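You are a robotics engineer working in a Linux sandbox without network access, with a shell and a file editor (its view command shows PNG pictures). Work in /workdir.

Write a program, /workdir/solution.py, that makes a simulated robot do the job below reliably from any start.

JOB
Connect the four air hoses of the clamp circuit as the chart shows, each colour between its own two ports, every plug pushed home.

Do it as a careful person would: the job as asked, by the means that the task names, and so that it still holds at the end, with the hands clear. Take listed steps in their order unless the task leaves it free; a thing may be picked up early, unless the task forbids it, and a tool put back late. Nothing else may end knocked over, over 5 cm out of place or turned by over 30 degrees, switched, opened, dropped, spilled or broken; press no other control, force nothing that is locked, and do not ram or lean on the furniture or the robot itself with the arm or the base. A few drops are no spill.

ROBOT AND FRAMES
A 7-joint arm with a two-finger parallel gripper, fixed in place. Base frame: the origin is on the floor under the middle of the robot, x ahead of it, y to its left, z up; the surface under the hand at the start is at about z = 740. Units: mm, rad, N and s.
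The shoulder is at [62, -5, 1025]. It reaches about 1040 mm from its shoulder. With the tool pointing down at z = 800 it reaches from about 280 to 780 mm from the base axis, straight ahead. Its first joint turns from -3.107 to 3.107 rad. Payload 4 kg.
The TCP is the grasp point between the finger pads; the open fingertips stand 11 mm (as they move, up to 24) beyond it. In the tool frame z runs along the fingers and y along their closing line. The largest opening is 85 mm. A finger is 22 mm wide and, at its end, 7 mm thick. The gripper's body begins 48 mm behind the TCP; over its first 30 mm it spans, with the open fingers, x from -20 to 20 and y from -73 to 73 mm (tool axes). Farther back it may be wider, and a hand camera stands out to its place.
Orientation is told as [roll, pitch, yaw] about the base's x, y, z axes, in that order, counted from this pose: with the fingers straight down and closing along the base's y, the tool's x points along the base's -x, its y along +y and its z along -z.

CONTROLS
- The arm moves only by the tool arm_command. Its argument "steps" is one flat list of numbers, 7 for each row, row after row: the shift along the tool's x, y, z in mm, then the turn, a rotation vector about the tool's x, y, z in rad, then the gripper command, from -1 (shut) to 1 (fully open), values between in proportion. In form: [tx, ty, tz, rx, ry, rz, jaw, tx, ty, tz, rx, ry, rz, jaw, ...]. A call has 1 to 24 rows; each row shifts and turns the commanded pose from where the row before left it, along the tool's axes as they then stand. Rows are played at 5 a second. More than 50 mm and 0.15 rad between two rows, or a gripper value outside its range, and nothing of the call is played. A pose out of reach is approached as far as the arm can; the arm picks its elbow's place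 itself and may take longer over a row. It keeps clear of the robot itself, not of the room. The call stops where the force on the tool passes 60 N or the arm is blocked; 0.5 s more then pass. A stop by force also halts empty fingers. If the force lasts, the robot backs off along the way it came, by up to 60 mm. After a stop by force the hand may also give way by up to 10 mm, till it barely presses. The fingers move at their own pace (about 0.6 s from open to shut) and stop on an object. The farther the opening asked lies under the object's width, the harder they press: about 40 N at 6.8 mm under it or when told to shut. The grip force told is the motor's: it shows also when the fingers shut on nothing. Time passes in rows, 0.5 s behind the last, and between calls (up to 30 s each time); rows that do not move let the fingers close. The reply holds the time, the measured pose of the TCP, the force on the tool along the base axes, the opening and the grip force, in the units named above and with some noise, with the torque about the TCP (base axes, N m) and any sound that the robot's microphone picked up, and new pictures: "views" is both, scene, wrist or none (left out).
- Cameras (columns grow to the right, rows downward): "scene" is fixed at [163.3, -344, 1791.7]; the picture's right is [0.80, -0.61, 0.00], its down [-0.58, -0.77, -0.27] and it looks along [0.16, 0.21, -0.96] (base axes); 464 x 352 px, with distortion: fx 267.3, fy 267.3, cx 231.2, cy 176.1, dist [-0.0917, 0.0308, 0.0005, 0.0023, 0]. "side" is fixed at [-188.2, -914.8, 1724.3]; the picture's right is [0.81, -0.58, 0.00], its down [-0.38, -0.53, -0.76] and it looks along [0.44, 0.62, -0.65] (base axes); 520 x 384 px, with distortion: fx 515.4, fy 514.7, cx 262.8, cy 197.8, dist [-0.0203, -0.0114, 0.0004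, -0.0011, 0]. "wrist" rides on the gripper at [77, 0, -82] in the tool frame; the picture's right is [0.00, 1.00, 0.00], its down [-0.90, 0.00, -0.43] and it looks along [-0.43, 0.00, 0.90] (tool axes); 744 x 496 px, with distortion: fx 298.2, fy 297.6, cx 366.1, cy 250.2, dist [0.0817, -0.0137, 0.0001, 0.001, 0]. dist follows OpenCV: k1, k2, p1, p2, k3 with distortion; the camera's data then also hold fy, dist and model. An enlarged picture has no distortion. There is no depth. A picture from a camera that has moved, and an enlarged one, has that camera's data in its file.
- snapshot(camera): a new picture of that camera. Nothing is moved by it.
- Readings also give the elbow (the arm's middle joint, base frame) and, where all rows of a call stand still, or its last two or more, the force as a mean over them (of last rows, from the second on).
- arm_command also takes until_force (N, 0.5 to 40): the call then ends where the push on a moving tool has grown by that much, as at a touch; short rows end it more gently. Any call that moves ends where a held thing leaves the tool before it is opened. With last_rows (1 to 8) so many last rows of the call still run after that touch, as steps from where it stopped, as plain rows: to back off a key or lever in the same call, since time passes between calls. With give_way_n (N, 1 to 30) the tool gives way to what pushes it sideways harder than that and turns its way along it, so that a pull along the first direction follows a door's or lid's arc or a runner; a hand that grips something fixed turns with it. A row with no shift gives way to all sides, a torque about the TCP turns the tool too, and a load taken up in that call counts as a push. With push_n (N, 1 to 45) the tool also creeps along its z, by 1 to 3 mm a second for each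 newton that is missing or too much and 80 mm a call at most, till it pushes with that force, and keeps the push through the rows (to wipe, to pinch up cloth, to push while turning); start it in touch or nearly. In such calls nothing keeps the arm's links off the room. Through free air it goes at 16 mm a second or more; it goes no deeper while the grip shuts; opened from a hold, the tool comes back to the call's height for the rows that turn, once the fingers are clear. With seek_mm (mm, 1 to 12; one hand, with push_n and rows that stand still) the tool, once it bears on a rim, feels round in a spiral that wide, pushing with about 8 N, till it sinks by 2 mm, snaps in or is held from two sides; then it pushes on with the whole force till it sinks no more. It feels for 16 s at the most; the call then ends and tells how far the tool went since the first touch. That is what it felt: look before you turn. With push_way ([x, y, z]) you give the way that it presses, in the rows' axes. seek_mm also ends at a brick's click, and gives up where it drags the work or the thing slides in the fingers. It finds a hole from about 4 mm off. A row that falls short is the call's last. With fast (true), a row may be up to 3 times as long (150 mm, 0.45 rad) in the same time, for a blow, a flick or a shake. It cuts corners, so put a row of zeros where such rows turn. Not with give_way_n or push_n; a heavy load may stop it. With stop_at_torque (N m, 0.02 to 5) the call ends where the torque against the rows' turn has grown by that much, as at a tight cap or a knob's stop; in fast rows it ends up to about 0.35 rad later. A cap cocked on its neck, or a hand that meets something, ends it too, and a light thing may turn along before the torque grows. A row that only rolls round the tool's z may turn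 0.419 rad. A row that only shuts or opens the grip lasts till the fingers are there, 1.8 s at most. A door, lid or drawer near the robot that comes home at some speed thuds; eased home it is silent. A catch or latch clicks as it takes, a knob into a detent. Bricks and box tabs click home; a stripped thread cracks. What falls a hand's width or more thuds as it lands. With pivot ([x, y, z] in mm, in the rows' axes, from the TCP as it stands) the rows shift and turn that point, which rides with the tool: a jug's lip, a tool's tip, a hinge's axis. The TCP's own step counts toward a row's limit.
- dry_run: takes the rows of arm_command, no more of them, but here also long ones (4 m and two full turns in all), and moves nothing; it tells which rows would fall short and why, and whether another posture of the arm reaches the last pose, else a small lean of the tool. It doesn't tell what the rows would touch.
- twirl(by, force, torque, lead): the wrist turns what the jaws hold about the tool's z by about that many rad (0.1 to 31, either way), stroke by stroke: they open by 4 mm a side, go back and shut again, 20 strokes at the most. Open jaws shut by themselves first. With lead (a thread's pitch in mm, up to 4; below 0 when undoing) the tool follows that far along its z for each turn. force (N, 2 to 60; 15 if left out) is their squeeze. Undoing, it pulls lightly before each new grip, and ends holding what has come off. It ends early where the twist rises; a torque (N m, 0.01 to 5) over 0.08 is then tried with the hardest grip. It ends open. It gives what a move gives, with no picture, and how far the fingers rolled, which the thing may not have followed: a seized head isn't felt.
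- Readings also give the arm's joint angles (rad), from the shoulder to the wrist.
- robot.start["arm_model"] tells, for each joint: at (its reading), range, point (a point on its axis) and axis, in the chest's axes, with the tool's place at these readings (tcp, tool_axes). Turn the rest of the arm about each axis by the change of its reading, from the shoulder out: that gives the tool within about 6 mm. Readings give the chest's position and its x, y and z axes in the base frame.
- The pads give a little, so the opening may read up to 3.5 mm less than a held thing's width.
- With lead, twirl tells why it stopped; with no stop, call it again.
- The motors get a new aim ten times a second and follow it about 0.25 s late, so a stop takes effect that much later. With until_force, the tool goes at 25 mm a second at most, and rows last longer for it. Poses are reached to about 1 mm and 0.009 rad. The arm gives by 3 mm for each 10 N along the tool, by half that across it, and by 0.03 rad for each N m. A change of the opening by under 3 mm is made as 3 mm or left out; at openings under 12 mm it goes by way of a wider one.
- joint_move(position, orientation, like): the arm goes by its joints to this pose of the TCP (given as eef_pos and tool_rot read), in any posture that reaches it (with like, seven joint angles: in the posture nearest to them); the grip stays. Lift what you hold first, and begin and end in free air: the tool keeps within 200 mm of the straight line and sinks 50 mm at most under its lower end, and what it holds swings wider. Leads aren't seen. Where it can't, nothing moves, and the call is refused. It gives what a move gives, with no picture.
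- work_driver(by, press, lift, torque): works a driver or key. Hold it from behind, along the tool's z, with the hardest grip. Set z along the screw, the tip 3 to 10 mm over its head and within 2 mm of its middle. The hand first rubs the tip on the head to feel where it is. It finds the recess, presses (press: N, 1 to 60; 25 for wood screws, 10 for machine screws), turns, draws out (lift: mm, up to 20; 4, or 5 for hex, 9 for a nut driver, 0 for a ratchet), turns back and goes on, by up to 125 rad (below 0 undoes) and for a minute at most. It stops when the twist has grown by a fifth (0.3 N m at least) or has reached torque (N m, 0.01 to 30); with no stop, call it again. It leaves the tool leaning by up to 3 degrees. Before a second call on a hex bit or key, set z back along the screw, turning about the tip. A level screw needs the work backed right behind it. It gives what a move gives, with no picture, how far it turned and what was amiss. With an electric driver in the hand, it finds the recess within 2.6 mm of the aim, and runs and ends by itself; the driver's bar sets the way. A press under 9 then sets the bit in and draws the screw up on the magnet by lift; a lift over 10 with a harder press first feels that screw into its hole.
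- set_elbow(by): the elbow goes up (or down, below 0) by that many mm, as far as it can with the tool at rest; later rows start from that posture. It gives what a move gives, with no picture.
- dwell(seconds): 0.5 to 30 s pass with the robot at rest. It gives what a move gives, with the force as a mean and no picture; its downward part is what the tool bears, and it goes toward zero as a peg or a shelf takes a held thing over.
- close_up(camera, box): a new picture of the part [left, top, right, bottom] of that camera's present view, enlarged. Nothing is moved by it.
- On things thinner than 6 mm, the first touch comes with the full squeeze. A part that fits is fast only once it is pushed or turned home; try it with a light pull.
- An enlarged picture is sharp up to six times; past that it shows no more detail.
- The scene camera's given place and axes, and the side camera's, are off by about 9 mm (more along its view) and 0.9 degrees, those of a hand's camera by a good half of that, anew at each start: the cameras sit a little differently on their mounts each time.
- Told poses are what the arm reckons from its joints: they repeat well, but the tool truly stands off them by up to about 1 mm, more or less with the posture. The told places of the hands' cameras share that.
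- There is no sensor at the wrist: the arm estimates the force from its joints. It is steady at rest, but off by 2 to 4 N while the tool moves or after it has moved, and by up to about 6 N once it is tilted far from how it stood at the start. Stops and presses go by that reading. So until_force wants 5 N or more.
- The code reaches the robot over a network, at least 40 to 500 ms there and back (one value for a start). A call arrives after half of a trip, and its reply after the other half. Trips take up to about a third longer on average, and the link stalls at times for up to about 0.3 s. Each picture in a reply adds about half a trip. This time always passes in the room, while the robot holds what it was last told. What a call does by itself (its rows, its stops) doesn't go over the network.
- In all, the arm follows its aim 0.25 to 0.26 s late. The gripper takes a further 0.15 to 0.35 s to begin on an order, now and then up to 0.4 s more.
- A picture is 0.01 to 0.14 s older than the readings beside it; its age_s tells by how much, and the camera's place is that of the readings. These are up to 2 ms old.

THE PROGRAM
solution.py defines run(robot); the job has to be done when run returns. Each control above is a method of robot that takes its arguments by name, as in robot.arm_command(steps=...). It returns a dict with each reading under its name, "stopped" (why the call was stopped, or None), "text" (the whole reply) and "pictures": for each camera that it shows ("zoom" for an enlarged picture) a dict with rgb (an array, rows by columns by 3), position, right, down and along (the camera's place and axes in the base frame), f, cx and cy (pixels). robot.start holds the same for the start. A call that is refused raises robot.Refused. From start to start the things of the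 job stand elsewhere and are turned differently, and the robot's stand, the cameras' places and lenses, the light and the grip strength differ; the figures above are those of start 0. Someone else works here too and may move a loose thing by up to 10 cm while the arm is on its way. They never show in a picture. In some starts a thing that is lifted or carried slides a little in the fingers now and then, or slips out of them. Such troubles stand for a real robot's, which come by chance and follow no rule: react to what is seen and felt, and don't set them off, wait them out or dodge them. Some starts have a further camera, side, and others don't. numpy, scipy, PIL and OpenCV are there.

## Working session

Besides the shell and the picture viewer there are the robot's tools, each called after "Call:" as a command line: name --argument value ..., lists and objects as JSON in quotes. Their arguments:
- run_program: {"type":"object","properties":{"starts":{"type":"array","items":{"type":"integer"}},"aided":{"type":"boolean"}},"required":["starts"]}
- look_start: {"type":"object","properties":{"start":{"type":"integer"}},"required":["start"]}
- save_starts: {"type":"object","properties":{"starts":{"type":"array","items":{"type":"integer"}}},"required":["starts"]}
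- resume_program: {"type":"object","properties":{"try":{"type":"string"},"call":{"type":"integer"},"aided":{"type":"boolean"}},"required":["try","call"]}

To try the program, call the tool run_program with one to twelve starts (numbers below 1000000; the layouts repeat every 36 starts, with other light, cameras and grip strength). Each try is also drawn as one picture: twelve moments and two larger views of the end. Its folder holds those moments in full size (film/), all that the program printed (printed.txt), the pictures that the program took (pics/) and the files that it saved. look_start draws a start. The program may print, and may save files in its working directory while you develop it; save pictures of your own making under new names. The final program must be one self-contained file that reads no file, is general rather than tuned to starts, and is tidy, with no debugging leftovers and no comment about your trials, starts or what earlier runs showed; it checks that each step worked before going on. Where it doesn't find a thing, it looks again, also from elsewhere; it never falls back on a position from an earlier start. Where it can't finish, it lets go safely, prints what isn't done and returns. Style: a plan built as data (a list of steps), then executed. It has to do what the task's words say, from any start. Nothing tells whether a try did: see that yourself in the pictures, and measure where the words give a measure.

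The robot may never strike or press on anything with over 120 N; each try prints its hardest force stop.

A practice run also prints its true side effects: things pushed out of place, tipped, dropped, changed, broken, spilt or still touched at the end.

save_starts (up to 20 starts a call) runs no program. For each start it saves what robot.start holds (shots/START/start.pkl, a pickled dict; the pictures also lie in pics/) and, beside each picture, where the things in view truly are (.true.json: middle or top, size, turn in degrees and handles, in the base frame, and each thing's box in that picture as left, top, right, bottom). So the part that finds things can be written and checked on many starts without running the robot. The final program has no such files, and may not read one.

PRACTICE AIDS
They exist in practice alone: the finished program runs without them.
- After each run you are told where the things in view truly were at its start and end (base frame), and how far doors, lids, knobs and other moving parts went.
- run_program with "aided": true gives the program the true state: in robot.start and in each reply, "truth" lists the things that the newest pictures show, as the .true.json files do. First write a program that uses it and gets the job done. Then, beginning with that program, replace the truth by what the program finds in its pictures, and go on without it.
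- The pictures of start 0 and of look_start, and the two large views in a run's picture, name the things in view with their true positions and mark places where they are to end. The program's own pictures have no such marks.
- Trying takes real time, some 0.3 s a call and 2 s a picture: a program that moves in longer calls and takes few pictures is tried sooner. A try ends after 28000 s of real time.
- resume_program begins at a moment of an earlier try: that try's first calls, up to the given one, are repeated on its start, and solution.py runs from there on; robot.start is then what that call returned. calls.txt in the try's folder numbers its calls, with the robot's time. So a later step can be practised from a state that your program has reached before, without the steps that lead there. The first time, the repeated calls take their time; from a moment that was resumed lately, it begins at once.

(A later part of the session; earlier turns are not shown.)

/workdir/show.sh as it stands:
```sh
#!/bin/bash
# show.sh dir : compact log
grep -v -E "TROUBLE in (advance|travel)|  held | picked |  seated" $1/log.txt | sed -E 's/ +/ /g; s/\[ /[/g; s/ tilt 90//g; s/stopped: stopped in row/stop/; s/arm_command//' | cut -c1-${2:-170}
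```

```bash
cd /workdir; cat src/e_arm.py src/dev.py; cat dv.py ed.py mont.py
```

```text
# ------------------------------------------------------------------ moving and looking
SWIVELS = np.array([0.0, 0.45, -0.45, 0.9, -0.9])
SIGHT = unit([-0.2, 0.0, 1.0])            # tool frame: the middle of what the camera sees past the fingers


class Arm:
    """The robot's controls in terms of poses."""

    def __init__(self, robot):
        self.robot, self.reading = robot, robot.start
        self.joints = Kinematics(robot.start)
        self.opening = WIDE_OPENING
        self.fix = np.eye(4)
        first = View(robot.start["pictures"]["wrist"])
        self.mount, self.picture_size = inverse(self.tool) @ first.told, first.size
        self.lens = robot.start["pictures"]["wrist"]

    @property
    def tool(self):
        return tool_pose(self.reading)

    @property
    def q(self):
        return np.array(self.reading["joint angles"], float)

    @property
    def force(self):
        return np.array(self.reading["contact_force"], float)

    def play(self, rows, **options):
        jaw = float(np.clip(2 * self.opening / WIDE_OPENING - 1, -1, 1))
        self.reading = self.robot.arm_command(steps=[float(x) for row in rows for x in (*row, jaw)], **options)
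        return self.reading

    def grip(self, opening):
        self.opening = opening
        self.play(np.zeros((1, 6)))

    def heard(self, sound):
        return any(line.startswith("heard") and sound in line for line in self.reading["text"].splitlines())

    def row(self, shift):
        """The row for a shift that is given in the base frame."""
        return np.r_[shift @ self.tool[:3, :3], 0, 0, 0]

    def rows_to(self, poses):
        before = np.concatenate([self.tool[None], poses[:-1]])
        back = before[:, :3, :3].transpose(0, 2, 1)
        return np.hstack([np.einsum("nij,nj->ni", back, poses[:, :3, 3] - before[:, :3, 3]),
                          turn_of(back @ poses[:, :3, :3])])

    def move(self, *way, stride=30.0, touch=None):
        """Through these poses by rows. Tells whether the tool got there; touch (N) ends it early."""
        options = {"until_force": touch} if touch else {}
        steps = cut_up([self.tool, *way], stride, min(0.141, stride / 200))
        for part in np.array_split(steps, -(-len(steps) // 20)):
            part = np.concatenate([cut_up([self.tool, part[0]], 48, 0.145), part[1:]])
            self.play([*self.rows_to(part), np.zeros(6)], **options)
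            far, turned = gap(self.tool, part[-1])
            if self.reading["stopped"] or far > 6 or turned > 0.06:
                return False
        return True

    def swing(self, q):
        """To this posture by the joints; by rows along the same way if that is refused."""
        goal = self.joints.forward(q[None])[0][0]
        try:
            self.reading = self.robot.joint_move(
                position=goal[:3, 3].tolist(), like=q.tolist(),
                orientation=Rotation.from_matrix(goal[:3, :3] @ TOOL_DOWN).as_euler("xyz").tolist())
        except self.robot.Refused:
            return self.move(*self.joints.forward(np.linspace(self.q, q, 12)[1:])[0])
        return not self.reading["stopped"] and gap(self.tool, goal)[0] < 10

    def look(self):
        return View(self.robot.snapshot(camera="wrist")["pictures"]["wrist"], self.fix)

    def look_closely(self, point, radius):
        """An enlarged picture of what lies within this radius of the point."""
        view = View(self.lens)
        view.camera = self.tool @ self.mount @ self.fix
        half = np.array([1.5, 1.0]) * max(42.0, radius * view.f[0] / view.depth(point))
        half = np.minimum(half, self.picture_size / 2)
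        middle = view.pixels(point).clip(half, self.picture_size - half)
        box = [int(x) for x in (*(middle - half), *(middle + half))]
        return View(self.robot.close_up(camera="wrist", box=box)["pictures"]["zoom"], self.fix)

    def tool_in(self, view):
        """The tool's pose when this picture was taken."""
        return view.told @ inverse(self.mount)

    def sight_pose(self, target, direction, distance, roll):
        """The tool pose that looks at the target along this direction; roll is where the picture's top lies."""
        direction = unit(direction)
        top = across(direction, heading(roll))
        axes = (np.stack([top, np.cross(direction, top), direction], axis=1)
                @ np.stack([np.cross([0, 1, 0], SIGHT), [0, 1, 0], SIGHT]))
        return pose(axes, target - distance * direction - axes @ self.mount[:3, 3])



# ================= development hooks =================
import pickle, time as _time
np.set_printoptions(precision=1, suppress=True, linewidth=200)
LOG = open('log.txt', 'w') if __import__('os').path.basename(__import__('os').getcwd()) != 'workdir' else None
TXT = open('texts.txt', 'w') if LOG else None
def log(*a):
    if LOG: print(*a, file=LOG, flush=True)
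class Spy:
    def __init__(s, r): s.r = r; s.start = r.start; s.Refused = r.Refused; s.n = 0; s.truth = []; s.pic = None; s.peak = 0
    def __getattr__(s, name):
        f = getattr(s.r, name)
        def call(**k):
            s.n += 1
            try: o = f(**k)
            except s.Refused as e:
                log(s.n, 'REFUSED', name, str(e)[:150]); raise
            if o.get('truth') is not None:
                t = o['truth']; s.truth = t['things'] if isinstance(t, dict) else t
            if name in ('close_up', 'snapshot'): s.pic = o['pictures']
            if LOG: print('#%d' % s.n, name, {a: b for a, b in k.items() if a != 'steps'}, len(k.get('steps', [])) // 7, o['text'].replace('\n', ' | '), file=TXT, flush=True)
            if o.get('contact_force'): s.peak = max(getattr(s, 'peak', 0), o['contact_force'][2])
            extra = [l for l in o['text'].split('\n') if l.startswith('heard')]
            if o.get('stopped') or (extra and extra != ['heard: snap']) or 'push_n' in k or VERBOSE[0]:
                log('   #%d' % s.n, name, {a: b for a, b in k.items() if a in ('until_force', 'push_n', 'seek_mm')}, 'stopped:', (o.get('stopped') or '')[:70], extra, o.get('eef_pos'), 'F', o.get('contact_force'), 'w', o.get('grip_width'))
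            return o
        return call
VERBOSE = [0]
def B(job, p): return carried(inverse(job.room.board), p)
def BP(job, p):
    q = p.moved(inverse(job.room.board)); return f"{q.middle} h{np.degrees(np.arctan2(q.axis[1], q.axis[0])):.0f} t{np.degrees(np.arcsin(q.axis[2])):.0f}"
def true_plugs(job, colour): return [x for x in job.arm.robot.truth if x['name'] == colour + ' hose plug']
def err(job, colour, p):
    t = true_plugs(job, colour)
    if not t: return ''
    x = min(t, key=lambda x: np.linalg.norm(p.middle - x['centre']))
    return f"err {p.at(1.5) - x['centre']} tilt {x['tilt']}"
def hook(cls, name, before=None, after=None):
    f = getattr(cls, name)
    def g(self, *a, **k):
        if before: before(self, *a, **k)
        try: r = f(self, *a, **k)
        except Trouble as e:
            log('   #%d TROUBLE in' % (self.arm.robot.n if hasattr(self, 'arm') else 0), name, e); raise
        if after: after(self, r, *a, **k)
        return r
    setattr(cls, name, g)
def N(job): return '#%d %.0fs' % (job.arm.robot.n, job.arm.reading['time_s'])
hook(Job, 'measure_board', after=lambda j, r, *a: log(N(j), r, 'board', j.room.board[:3, 3], np.degrees(np.arctan2(j.room.board[1, 0], j.room.board[0, 0])).round(1), 'fix', j.arm.fix[:3, 3], {c: B(j, h)[:2].round() for c, h in j.hints.items()}))
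def _loc(j, r, c, anchor):
    log(N(j), 'locate', c, [BP(j, p) + ' ' + err(j, c, p) for p in r[0]], 'others', len(j.room.loose))
    pickle.dump(dict(plugs=[p.__dict__ for p in r[0]], colour=c, q=j.arm.q, fix=j.arm.fix, hints=j.hints, loose=[p.__dict__ for p in j.room.loose], room={k: v for k, v in j.room.__dict__.items() if k != 'loose'}), open('loc%03d.pkl' % j.arm.robot.n, 'wb'))
hook(Job, 'locate', after=_loc)
def _mv(p, m, plugs):
    g = m.grasp; b = p.room.board[:3, :3].T @ -m.way[-1, :3, 2]
    log('  plan', m.port and '%s az %.0f' % (m.port, np.degrees(bearing(b))) or 'SHIFT', 'from', BP(p, g.plug), 'stub %.0f' % g.stub if g.stub else '', 'lean %.0f cost %.1f' % (np.degrees(np.arctan2(g.held.axis[0], g.held.axis[2])), g.cost), 'spot', m.spot and BP(p, m.spot))
hook(Planner, 'next_move', after=_mv)
hook(Job, 'pick', after=lambda j, r, *a: log(N(j), ' picked w', j.arm.reading['grip_width'], 'F', j.arm.force))
def _held(j, r, c):
    if not r: return log(N(j), ' HIDDEN')
    p = j.held.moved(j.arm.tool_in(r))
    log(N(j), ' held', 'd', j.held.middle - j.taken.middle, 'taken', np.round(j.taken.middle, 2).tolist(), 'lean %.1f' % np.degrees(np.arctan2(j.held.axis[0], j.held.axis[2])), err(j, c, p))
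hook(Job, 'look_at_held', after=_held)
def _seat0(j, c, port): VERBOSE[0] = SEAT_VERBOSE
def _seat1(j, r, *a): VERBOSE[0] = 0; log(N(j), ' seated')
SEAT_VERBOSE = 0
hook(Job, 'insert', before=_seat0, after=_seat1)
def _p0(j, *a): j.arm.robot.peak = 0
hook(Job, 'press', before=_p0, after=lambda j, r, *a: log(N(j), ' press', r[0], 'depth %.1f peak %.0f' % (r[1], j.arm.robot.peak)))
def _rec(j, c): VERBOSE[0] = 0
hook(Job, 'put_back', before=_rec)
def _ins(j, r, p):
    log(N(j), 'inspect', p.colour, r, [(B(j, x['centre']).round().tolist()) for x in true_plugs(j, p.colour)])
hook(Job, 'inspect', after=_ins)
hook(Job, 'read_chart', after=lambda j, r: log(N(j), 'chart', list(j.colours.values())))
_ho = height_over
def height_over(home, tints):
    r = _ho(home, tints); log('  height', r, [_ho(home, [t]) for t in tints] and np.array([_ho(home, [t]) for t in tints], float), np.array([np.degrees(np.arccos(unit(t.view.eye - home.middle)[2])) for t in tints]).round()); return r
for _n in ('advance', 'carry', 'travel'): hook(Job, _n)
WATCH = 0
_move = Arm.move
def _watch(self, *way, **k):
    r = _move(self, *way, **k)
    if WATCH and k.get('touch') == SNAG and k.get('stride') == 28:
        self.robot.snapshot(camera='scene'); j = JOB[0]
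        c = min((x for x in self.robot.truth if 'plug' in x['name']), key=lambda x: np.linalg.norm(self.tool[:3, 3] - x['centre']))['name']
        log('    leg', B(j, carried(self.tool, j.held.middle)).round(), 'az %.0f' % np.degrees(bearing(j.room.board[:3, :3].T @ -self.tool[:3, 2])), [(B(j, x['centre']).round().tolist(), x['tilt']) for x in self.robot.truth if x['name'] == c], self.force)
    return r
Arm.move = _watch
JOB = []
hook(Job, 'measure_board', before=lambda j, *a: JOB.append(j))
def resumed(robot, run_dir, loc, start):
    """A Job as it stood at a locate of an earlier try."""
    spy = Spy(robot); first = pickle.load(open(f'/workdir/shots/{start}/start.pkl', 'rb')); now = spy.start
    spy.start = first; job = Job(spy); spy.start = now
    d = pickle.load(open(f'/workdir/{run_dir}/loc{loc:03d}.pkl', 'rb'))
    job.room = Room.__new__(Room); job.room.__dict__.update(d['room']); job.room.loose = []
    job.arm.fix = d['fix']; job.hints = d.get('hints', {})
    job.arm.reading = now if now.get('eef_pos') else spy.dwell(seconds=0.5)
    w = job.arm.reading['grip_width']; job.arm.opening = 0 if w < 18 else w
    JOB.append(job)
    return job
_run = run
def run(robot):
    spy = Spy(robot); t = _time.process_time()
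    try: _run(spy)
    except Exception:
        import traceback; log(traceback.format_exc()[-900:]); print('CRASH, see log')
    for cam in ('scene', 'side'):
        try: spy.snapshot(camera=cam)
        except spy.Refused: pass
    log('calls', spy.n, 'cpu', round(_time.process_time() - t))
import json,cv2,pickle,glob,numpy as np
from core import *
from mont import mont
np.set_printoptions(precision=2,suppress=True,linewidth=200)
def pic(f):
    j=json.load(open(f[:-4]+'.json')); j['rgb']=cv2.imread(f)[:,:,::-1]; return j
def loadloc(f):
    d=pickle.load(open(f,'rb')); r=Room.__new__(Room); r.__dict__.update(d['room']); mk=lambda p:Plug(p['middle'],p['axis'])
    r.loose=[mk(p) for p in d['loose']]; d['plugs']=[mk(p) for p in d['plugs']]; d['room']=r; return d
def draw(view,plug,im=None,col=(255,0,255)):
    im=np.ascontiguousarray(view.rgb[:,:,::-1].clip(0,255).astype(np.uint8)) if im is None else im
    for p in view.pixels(np.r_[outline(plug,view.eye)[0],plug.at(np.array([26.,-23]))]): cv2.circle(im,tuple(int(round(x)) for x in p),1,col,-1)
    return im
def mount_of(run):
    st=View(pic(run+'/pics/000_wrist.png')); return st
import re
def zooms(run):
    "call number -> zoom picture"
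    calls=[int(l.split()[0][1:]) for l in open(f'runs/{run}/texts.txt') if l.startswith('#') and l.split()[1]=='close_up']
    return dict(zip(calls,sorted(glob.glob(f'runs/{run}/pics/*_zoom.png'),key=lambda f:int(f.split('/')[-1].split('_')[0]))))
def sub(path, old, new):
    path='/workdir/src/'+path
    s=open(path).read(); assert s.count(old)==1,(path,old[:60],s.count(old)); open(path,'w').write(s.replace(old,new))
def cut(path, a, b, new):
    path='/workdir/src/'+path
    s=open(path).read(); assert s.count(a)==1,(a,s.count(a)); i=s.index(a); j=s.index(b,i); open(path,'w').write(s[:i]+new+s[j:])
import cv2, numpy as np, sys
def mont(files, cols, out, scale=1.0, labels=None):
    ims=[]
    for i,f in enumerate(files):
        im=cv2.imread(f) if isinstance(f,str) else f.copy()
        if scale!=1: im=cv2.resize(im,None,fx=scale,fy=scale,interpolation=cv2.INTER_AREA if scale<1 else cv2.INTER_CUBIC)
        if labels: cv2.putText(im,str(labels[i]),(4,18),0,0.6,(0,255,255),2)
        ims.append(im)
    h=max(i.shape[0] for i in ims); w=max(i.shape[1] for i in ims)
    rows=(len(ims)+cols-1)//cols
    M=np.zeros((rows*h,cols*w,3),np.uint8)
    for k,im in enumerate(ims):
        r,c=divmod(k,cols); M[r*h:r*h+im.shape[0],c*w:c*w+im.shape[1]]=im
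    cv2.imwrite(out,M)
```

```bash
cd /workdir; ./show.sh runs/020_start3 200 | head -120
```

```text
#17 41s True board [387.6 -100.5 740.4] -0.0 fix [5.9 5.2 -7.5] {'red': array([-90., 213.]), 'yellow': array([-101., -265.]), 'green': array([107., 252.]), 'blue': array([147., -268.])}
#26 63s locate yellow ['[-136.7 -241. 7.5] h55 t0 err [-0.4 -0.2 0.9]', '[-67.5 -289.6 7.5] h55 t0 err [-0.2 -0.8 0.9]'] others 0
 plan OUT az 60 from [-67.5 -289.6 7.5] h55 t0 lean 35 cost 0.2 spot [0.1 -340. 7.5] h-90 t0
#59 140s press True depth 14.8 peak 36
#71 162s locate yellow ['[-22.9 -318.1 10.1] h-66 t-13 err [-0.9 -0.9 1.1] tilt 82'] others 0
 plan PUSH az -75 from [-22.9 -318.1 10.1] h-66 t-13 lean 35 cost 0.5 spot None
 #74 TROUBLE in pick the plug is not seen where it was
#82 192s locate yellow ['[-24.8 -318.8 8.9] h-69 t-10 err [-0.9 -0.7 0.1] tilt 81'] others 1
 plan PUSH az -105 from [-24.8 -318.8 8.9] h-69 t-10 lean 45 cost 1.5 spot None
#105 239s press True depth 12.7 peak 20
 #110 joint_move {} stopped: the force on the tool passed its limit at 62 N (the readings are from [] [438.4, -265.8, 888.9] F [10.7, 10.6, -10.4] w 24.8
 #110 TROUBLE in inspect the arm did not get where it was sent
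 height -0.6416554825449068 [-0.6 0. 1.1] [42. 18. 50.]
 height -0.09462315922980569 [-0.1 0. 2.1] [50. 25. 36.]
#119 266s inspect yellow True [[83.0, -99.0, 70.0], [0.0, -165.0, 70.0]]
#127 283s locate blue ['[148. -268.8 7.5] h70 t0 err [-1. -1. 0.9]', '[226. -297.9 7.5] h69 t0 err [-1.1 -1.2 0.9]'] others 0
 plan SHIFT from [226. -297.9 7.5] h69 t0 lean 90 cost 0.2 spot [185. -375. 7.5] h-0 t0
#148 342s locate blue ['[152.9 -280.3 7.5] h22 t0 err [-0.4 -0.4 0.9]', '[184.2 -375.6 7.5] h6 t0 err [-1. -1.1 0.9]'] others 0
 plan AIR az 45 from [184.2 -375.6 7.5] h6 t0 lean 35 cost 0.2 spot [-100.4 -14.1 7.5] h-130 t0
#178 427s press True depth 13.7 peak 28
#188 443s locate blue ['[-109.2 10.8 11.9] h158 t-20 err [0.1 -0.1 0.8] tilt 70'] others 2
 plan P az -120 from [-109.2 10.8 11.9] h158 t-20 lean 35 cost 0.4 spot None
#214 494s press True depth 13.7 peak 19
 height -0.8605126927814646 [-0.1 0. -0.9] [54. 20. 40.]
 height -0.5244881628371565 [-0.1 0. -0.5] [42. 19. 52.]
#226 517s inspect blue True [[0.0, 1.0, 70.0], [12.0, 121.0, 70.0]]
#233 530s locate green ['[108.1 252.2 7.5] h-90 t0 err [-0.1 -0.9 0.9]', '[191.8 252.2 7.5] h-90 t0 err [-0.4 -0.9 0.9]'] others 0
 plan PULL az -105 from [108.1 252.2 7.5] h-90 t0 lean 35 cost 0.2 spot [171.4 -43.6 7.5] h60 t0
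#262 612s press True depth 13.4 peak 28
#275 637s locate green ['[166.2 -53.8 9.8] h13 t-12 err [-0.8 -1.2 0.8] tilt 79'] others 0
 plan SHIFT from [166.2 -53.8 9.8] h13 t-12 lean 70 cost 0.3 spot [185. -330. 7.5] h30 t0
#296 698s locate green ['[181.2 -329.4 7.5] h-46 t0 err [-0.4 -1.2 -0.1]'] others 0
 plan B az -135 from [181.2 -329.4 7.5] h-46 t0 lean 45 cost 0.8 spot None
#322 754s press True depth 13.0 peak 23
 height -0.19319840087389828 [0.9 0. -0.2] [55. 18. 41.]
 height -0.5470053639450132 [0.5 -1.8 -0.5] [32. 30. 49.]
#332 775s inspect green True [[85.0, -194.0, 70.0], [64.0, -24.0, 70.0]]
#339 789s locate red ['[-130.3 229. 7.5] h-111 t0 err [0. -0.8 0.9]', '[-52.5 197.9 7.5] h-111 t0 err [-0.2 -0.9 0.9]'] others 0
 plan IN az 75 from [-130.3 229. 7.5] h-111 t0 lean 35 cost 0.3 spot [-112.3 -244.1 7.5] h-130 t0
#368 873s press True depth 14.0 peak 29
 #373  {} stop 6: the force on the tool passed its limit at 78 N (the [] [358.2, -203.6, 925.6] F [-2.0, 0.1, -7.6] w 25.6
 #374 joint_move {} stopped: the force on the tool passed its limit at 81 N (the readings are from [] [319.3, -226.9, 877.1] F [-2.4, 1.8, -9.6] w 25.6
 #374 TROUBLE in locate the arm did not get where it was sent
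 #377  {} stop 3: the force on the tool passed its limit at 72 N (the ['heard: pop'] [311.8, -196.4, 919.2] F [-0.3, -1.4, -3.1] w 25.6
 #378 joint_move {} stopped: ['heard: thud'] [332.2, -126.3, 1066.8] F [-1.9, -0.2, -3.0] w 25.6
#385 899s locate red ['[-118.6 -231.2 7.5] h-178 t0 err [-0.6 0.4 -0.1] tilt 85'] others 0
 plan A az 45 from [-118.6 -231.2 7.5] h-178 t0 lean 45 cost 1.5 spot None
#410 957s press True depth 13.7 peak 19
 height 0.19369871291149376 [nan 0. 0.3] [54. 23. 36.]
 height -0.4732199909644934 [nan 0. -0.5] [40. 21. 52.]
#422 980s inspect red True [[0.0, -109.0, 70.0], [64.0, 27.0, 70.0]]
 height 0.06734715403478697 [0.1 0. 1.6] [43. 18. 50.]
 height -0.2156269493513241 [-0.2 nan 1.7] [50. 25. 36.]
#429 995s inspect yellow True [[84.0, -99.0, 70.0], [0.0, -164.0, 70.0]]
 height -0.8097002130050246 [-0.8 0. 1.4] [53. 20. 40.]
 height None [nan nan nan] [42. 18. 52.]
 #436 TROUBLE in inspect its plug is not in P
#443 1021s locate blue ['[-34.8 141.2 22. ] h68 t0 err [-0.5 -0.9 1.4]'] others 0
 plan SHIFT from [5.4 108.9 110.2] h61 t-38 stub 124 lean 90 cost 1.4 spot [60. 280. 7.5] h150 t0
 #450  {'until_force': 15.0} stop 2: the force on the tool changed by as much as was aske [] [398.5, 17.2, 865.1] F [0.9, -0.9, -10.1] w 2.4
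 #450 TROUBLE in carry it caught on something
 #451  {'until_force': 15.0} stop 1: the force on the tool changed by as much as was aske ['heard: pop'] [398.0, 16.6, 871.3] F [0.1, -2.3, 0.9] w 2.4
#459 1055s locate blue ['[1. 103.3 70.3] h56 t-31 err [-0.5 -1.1 -0.1] tilt 60'] others 0
 plan P az -120 from [1. 103.3 70.3] h56 t-31 lean 45 cost 0.6 spot None
#484 1100s press True depth 12.5 peak 23
 height None [nan nan nan] [53. 20. 40.]
 #495 TROUBLE in inspect its plug is not in AIR
#502 1130s locate blue ['[-46.2 141.6 21.4] h35 t-3 err [-0.2 -0. 0.7]'] others 0
 plan SHIFT from [-88.4 115.8 20.1] h40 t2 stub 50 lean 110 cost 0.9 spot [-105. -15. 7.5] h-90 t0
#523 1185s locate blue ['[-107.6 -12.2 9.7] h-103 t-4 err [-0.4 -1. 1. ] tilt 83'] others 0
 plan AIR az -120 from [-107.6 -12.2 9.7] h-103 t-4 lean 45 cost 1.9 spot None
#554 1238s press False depth 12.6 peak 49
#571 1256s press False depth 12.8 peak 51
#587 1274s press False depth 14.5 peak 48
#603 1292s press False depth 13.0 peak 50
 height 1.916722870747066 [2. 0. 1.9] [53. 20. 40.]
 height -1.031653074906032 [-1. 0. -0.1] [42. 18. 52.]
#615 1316s inspect blue True [[12.0, 121.0, 73.0], [0.0, 1.0, 70.0]]
 height -0.5019002952025611 [-0.5 0. -0.4] [55. 18. 42.]
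 height -0.6222320240428458 [0.7 0. -0.6] [32. 29. 49.]
#622 1331s inspect green True [[85.0, -194.0, 70.0], [64.0, -25.0, 70.0]]
 height 0.1130721722500927 [nan 0. 0.1] [54. 24. 37.]
 height -0.5926496159388503 [nan 0. -0.6] [40. 21. 52.]
#629 1346s inspect red True [[0.0, -109.0, 70.0], [64.0, 27.0, 70.0]]
calls 632 cpu 73
```

```bash
cd /workdir; grep -E "^#(106|107|108|109|110|111|112|369|370|371|372|373|374|375|376|377|378) " runs/020_start3/texts.txt | cut -c1-900; ls runs/020_start3 runs/020_start3/film
```

```text
#106 arm_command {} 1 time_s: 240.2 | eef_pos: [465.1, -218.2, 823.8] | tool_rot: [0.005, -0.757, 1.302] | contact_force: [-0.5, 0.4, -1.3] | mean force: [0.66, 0.02, -1.77] | moment: [0.01, 0.01, -0.27] | grip_width: 25.6 | gripper_force: 0.0 | joint angles: [-1.401, 1.25, -1.108, 1.447, 0.346, 1.19, -1.401] | elbow: [118.0, -393.1, 1163.1] | joints allow a turn about the tool's z of: [2.618, -5.061] | chest position: [-0.0, -0.1, 1024.8] | chest axes: [[1.0, 0.0, 0.0], [0.0, 1.0, 0.0], [0.0, 0.0, 1.0]]
#107 arm_command {} 5 time_s: 241.8 | eef_pos: [456.5, -246.9, 855.4] | tool_rot: [-0.002, -0.759, 1.304] | contact_force: [0.8, 0.3, -3.1] | moment: [0.11, 0.06, -0.38] | grip_width: 25.2 | gripper_force: 0.0 | joint angles: [-1.431, 1.223, -1.14, 1.367, 0.326, 1.304, -1.381] | elbow: [106.0, -390.9, 1174.0] | joints allow a turn about the tool's z of: [2.443, -5.061] | chest position: [-0.0, -0.1, 1024.8] | chest axes: [[1.0, 0.0, 0.0], [0.0, 1.0, 0.0], [0.0, 0.0, 1.0]]
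#108 arm_command {} 1 time_s: 242.6 | eef_pos: [456.6, -246.9, 855.4] | tool_rot: [0.0, -0.759, 1.302] | contact_force: [0.7, 0.1, -2.8] | mean force: [0.8, 0.21, -2.95] | moment: [0.11, 0.06, -0.39] | grip_width: 25.2 | gripper_force: 0.0 | joint angles: [-1.429, 1.223, -1.138, 1.365, 0.326, 1.304, -1.382] | elbow: [106.0, -390.9, 1174.0] | joints allow a turn about the tool's z of: [2.443, -5.061] | chest position: [-0.0, -0.1, 1024.8] | chest axes: [[1.0, 0.0, 0.0], [0.0, 1.0, 0.0], [0.0, 0.0, 1.0]]
#109 arm_command {} 7 time_s: 244.6 | eef_pos: [457.7, -244.2, 910.5] | tool_rot: [-0.058, -0.773, 1.337] | contact_force: [6.7, 9.9, -44.4] | moment: [0.0, -1.97, -0.77] | grip_width: 23.6 | gripper_force: 0.0 | joint angles: [-1.468, 1.157, -1.215, 1.368, 0.284, 1.346, -1.405] | elbow: [90.2, -382.0, 1198.9] | joints allow a turn about the tool's z of: [2.269, -5.061] | chest position: [0.7, -0.0, 1024.8] | chest axes: [[1.0, 0.0, -0.0008], [0.0, 1.0, 0.0001], [0.0008, -0.0001, 1.0]]
#110 joint_move {'position': [384.54263589262104, -364.1059431906961, 975.3321838513359], 'like': [-1.1061014182072673, 0.8910989438538275, 0.0, 0.9402105276937096, -0.4404400324657449, 1.8821064458462953, 0.624401476403865], 'orientation': [-0.6998158335272378, -0.17622051121807814, 2.7363469708588717]} 0 time_s: 248.4 | eef_pos: [438.4, -265.8, 888.9] | tool_rot: [-0.485, -0.688, 2.071] | contact_force: [10.7, 10.6, -10.4] | moment: [0.06, -0.22, -0.66] | grip_width: 24.8 | gripper_force: 0.1 | joint angles: [-1.279, 1.025, -0.658, 1.248, -0.117, 1.477, -0.454] | elbow: [156.1, -345.0, 1247.1] | chest position: [0.3, 0.3, 1024.8] | chest axes: [[1.0, -0.0001, -0.0004], [0.0001, 1.0, -0.0002], [0.0004, 0.0002, 1.0]] | stops so far: 1, the hardest at 62 N | stopped: the force on the tool passed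 its limit at 62 N (the readings are from after the stop); the commanded pose is now the measur
#111 arm_command {} 1 time_s: 249.9 | eef_pos: [438.3, -265.6, 888.8] | tool_rot: [-0.485, -0.691, 2.075] | contact_force: [-0.2, -0.7, -0.7] | mean force: [-0.12, -0.33, -0.83] | moment: [0.07, 0.07, -0.23] | grip_width: 25.2 | gripper_force: 0.0 | joint angles: [-1.276, 1.026, -0.656, 1.244, -0.119, 1.48, -0.452] | elbow: [156.8, -345.0, 1246.0] | joints allow a turn about the tool's z of: [3.142, -4.363] | chest position: [-0.1, -0.1, 1024.7] | chest axes: [[1.0, 0.0, 0.0], [0.0, 1.0, 0.0], [0.0, 0.0, 1.0]] | stops so far: 1, the hardest at 62 N
#112 arm_command {} 5 time_s: 251.5 | eef_pos: [433.5, -272.4, 932.3] | tool_rot: [-0.463, -0.694, 2.07] | contact_force: [-1.3, -0.3, -1.5] | moment: [-0.06, -0.06, -0.38] | grip_width: 25.2 | gripper_force: 0.1 | joint angles: [-1.269, 0.972, -0.654, 1.182, -0.134, 1.59, -0.485] | elbow: [156.1, -332.1, 1265.1] | joints allow a turn about the tool's z of: [2.967, -4.363] | chest position: [-0.1, -0.1, 1024.7] | chest axes: [[1.0, 0.0, 0.0], [0.0, 1.0, 0.0], [0.0, 0.0, 1.0]] | stops so far: 1, the hardest at 62 N
#369 arm_command {} 1 time_s: 874.7 | eef_pos: [392.2, -193.3, 822.7] | tool_rot: [-0.005, -0.676, -1.838] | contact_force: [-0.6, -1.7, -2.3] | mean force: [-0.75, -1.74, -2.4] | moment: [-0.14, -0.06, -0.07] | grip_width: 25.6 | gripper_force: 0.1 | joint angles: [0.56, 0.833, 0.862, 2.089, 0.14, 0.543, 1.318] | elbow: [331.0, 160.2, 1304.0] | joints allow a turn about the tool's z of: [5.76, -2.618] | chest position: [-0.1, -0.1, 1024.7] | chest axes: [[1.0, 0.0, 0.0], [0.0, 1.0, 0.0], [0.0, 0.0, 1.0]] | stops so far: 1, the hardest at 62 N
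#370 arm_command {} 5 time_s: 876.3 | eef_pos: [400.7, -166.0, 855.8] | tool_rot: [-0.002, -0.674, -1.838] | contact_force: [-2.7, -1.1, -0.6] | moment: [-0.02, -0.46, 0.02] | grip_width: 25.6 | gripper_force: 0.1 | joint angles: [0.648, 0.759, 0.892, 2.047, 0.159, 0.679, 1.292] | elbow: [298.0, 171.0, 1327.1] | joints allow a turn about the tool's z of: [5.76, -2.443] | chest position: [-0.1, -0.1, 1024.7] | chest axes: [[1.0, 0.0, 0.0], [0.0, 1.0, 0.0], [0.0, 0.0, 1.0]] | stops so far: 1, the hardest at 62 N
#371 arm_command {} 1 time_s: 877.0 | eef_pos: [400.4, -166.1, 855.6] | tool_rot: [-0.004, -0.674, -1.838] | contact_force: [-2.6, -1.2, -0.6] | mean force: [-2.66, -1.17, -0.57] | moment: [-0.01, -0.45, 0.01] | grip_width: 25.6 | gripper_force: 0.2 | joint angles: [0.648, 0.759, 0.892, 2.047, 0.159, 0.679, 1.292] | elbow: [299.0, 170.9, 1326.0] | joints allow a turn about the tool's z of: [5.76, -2.443] | chest position: [-0.1, -0.1, 1024.7] | chest axes: [[1.0, 0.0, 0.0], [0.0, 1.0, 0.0], [0.0, 0.0, 1.0]] | stops so far: 1, the hardest at 62 N
#372 arm_command {} 7 time_s: 879.0 | eef_pos: [398.2, -166.1, 927.4] | tool_rot: [-0.005, -0.705, -1.827] | contact_force: [-2.9, -1.2, -10.9] | moment: [-1.24, 0.28, 0.0] | grip_width: 25.6 | gripper_force: 0.0 | joint angles: [0.744, 0.625, 0.993, 1.995, 0.251, 0.864, 1.309] | elbow: [250.1, 164.0, 1363.1] | joints allow a turn about the tool's z of: [5.934, -2.094] | chest position: [-0.1, -0.1, 1024.7] | chest axes: [[1.0, 0.0, 0.0], [0.0, 1.0, 0.0], [0.0, 0.0, 1.0]] | stops so far: 1, the hardest at 62 N
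#373 arm_command {} 21 time_s: 880.9 | eef_pos: [358.2, -203.6, 925.6] | tool_rot: [0.103, -0.766, -2.225] | contact_force: [-2.0, 0.1, -7.6] | moment: [-0.63, 0.52, 0.12] | grip_width: 25.6 | gripper_force: 0.0 | joint angles: [0.661, 0.723, 1.068, 1.977, 0.173, 0.93, 1.171] | elbow: [288.0, 165.9, 1336.9] | joints allow a turn about the tool's z of: [5.76, -2.443] | chest position: [-0.2, -1.1, 1024.8] | chest axes: [[1.0, -0.0006, 0.0], [0.0006, 1.0, 0.0005], [0.0, -0.0005, 1.0]] | stops so far: 2, the hardest at 78 N | stopped in row 6: the force on the tool passed its limit at 78 N (the readings are from after the stop); the commanded pose is now the measured one
#374 joint_move {'position': [226.11323929361612, -378.0951954963072, 954.2399683787412], 'like': [-1.3314739373134241, 0.4588376382755137, 0.0, 1.6150535983628203, -0.24119317191276135, 1.2607411872692804, 0.43585464168099763], 'orientation': [-0.2787386140826258, -0.09274636470443531, 2.162851791178747]} 0 time_s: 883.5 | eef_pos: [319.3, -226.9, 877.1] | tool_rot: [0.157, -0.658, -2.604] | contact_force: [-2.4, 1.8, -9.6] | moment: [-0.34, 0.73, 0.48] | grip_width: 25.6 | gripper_force: 0.0 | joint angles: [0.316, 0.682, 0.792, 1.991, 0.201, 0.908, 0.86] | elbow: [318.0, 76.0, 1349.0] | chest position: [-0.1, -1.3, 1024.8] | chest axes: [[1.0, -0.0007, 0.0], [0.0007, 1.0, 0.0007], [0.0, -0.0007, 1.0]] | stops so far: 3, the hardest at 81 N | stopped: the force on the tool passed its limit at 81 N (the readings are from after the stop); the commanded pose is now the measured one
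#375 arm_command {} 1 time_s: 884.2 | eef_pos: [318.4, -222.3, 874.5] | tool_rot: [0.127, -0.633, -2.618] | contact_force: [-2.1, 8.4, -9.2] | mean force: [-1.99, 7.91, -9.46] | moment: [-0.92, 0.54, 0.78] | grip_width: 25.6 | gripper_force: 0.0 | joint angles: [0.284, 0.674, 0.777, 1.979, 0.168, 0.927, 0.88] | elbow: [317.0, 67.7, 1351.0] | joints allow a turn about the tool's z of: [5.411, -3.316] | chest position: [0.2, 0.2, 1024.9] | chest axes: [[1.0, 0.0, -0.0001], [0.0, 1.0, -0.0002], [0.0001, 0.0002, 1.0]] | stops so far: 3, the hardest at 81 N
#376 arm_command {} 6 time_s: 886.0 | eef_pos: [315.4, -213.7, 914.1] | tool_rot: [0.15, -0.751, -2.594] | contact_force: [-5.0, 20.9, -47.9] | moment: [-3.85, 3.88, 2.04] | grip_width: 25.6 | gripper_force: 0.1 | joint angles: [0.384, 0.656, 0.806, 1.944, 0.262, 1.068, 0.829] | elbow: [304.0, 91.0, 1356.1] | joints allow a turn about the tool's z of: [5.411, -2.443] | chest position: [0.5, 0.4, 1024.9] | chest axes: [[1.0, 0.0, -0.0005], [0.0, 1.0, -0.0004], [0.0005, 0.0004, 1.0]] | stops so far: 3, the hardest at 81 N
#377 arm_command {} 17 time_s: 887.0 | eef_pos: [311.8, -196.4, 919.2] | tool_rot: [0.131, -0.74, -2.636] | contact_force: [-0.3, -1.4, -3.1] | moment: [-0.15, 0.17, -0.13] | grip_width: 25.6 | gripper_force: 0.0 | joint angles: [0.403, 0.648, 0.817, 1.927, 0.215, 1.131, 0.819] | elbow: [299.9, 94.1, 1358.1] | joints allow a turn about the tool's z of: [5.411, -2.618] | chest position: [0.2, -0.3, 1024.9] | chest axes: [[1.0, -0.0002, -0.0001], [0.0002, 1.0, 0.0001], [0.0001, -0.0001, 1.0]] | heard: pop | stops so far: 4, the hardest at 81 N | stopped in row 3: the force on the tool passed its limit at 72 N (the readings are from after the stop); the commanded pose is now the measured one
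#378 joint_move {'position': [332.339374208716, -126.63862466401025, 1066.5008623934805], 'like': [-0.4452971293900547, -0.15964048606304493, 0.0, 1.9555670949545538, -0.00620112682487628, 1.1483224989515932, 0.030632269271572365], 'orientation': [2.220446049250313e-16, 0.19739555984988044, 2.7249883880052046]} 0 time_s: 890.1 | eef_pos: [332.2, -126.3, 1066.8] | tool_rot: [-0.002, 0.197, 2.726] | contact_force: [-1.9, -0.2, -3.0] | moment: [-0.1, -0.32, -0.23] | grip_width: 25.6 | gripper_force: 0.0 | joint angles: [-0.422, -0.161, 0.021, 1.955, -0.003, 1.15, 0.028] | elbow: [-3.0, 22.1, 1440.0] | chest position: [0.1, -0.0, 1024.9] | chest axes: [[1.0, 0.0, 0.0], [0.0, 1.0, 0.0], [0.0, 0.0, 1.0]] | heard: thud | stops so far: 4, the hardest at 81 N
runs/020_start3:
calls.txt
film
film.png
loc026.pkl
loc071.pkl
loc082.pkl
loc127.pkl
loc148.pkl
loc188.pkl
loc233.pkl
loc275.pkl
loc296.pkl
loc339.pkl
loc385.pkl
loc443.pkl
loc459.pkl
loc502.pkl
loc523.pkl
log.txt
pics
printed.txt
solution.py
texts.txt

runs/020_start3/film:
00_0s.png
01_49s.png
02_91s.png
03_159s.png
04_236s.png
05_335s.png
06_462s.png
07_645s.png
08_847s.png
09_1043s.png
10_1221s.png
11_1347s.png
```

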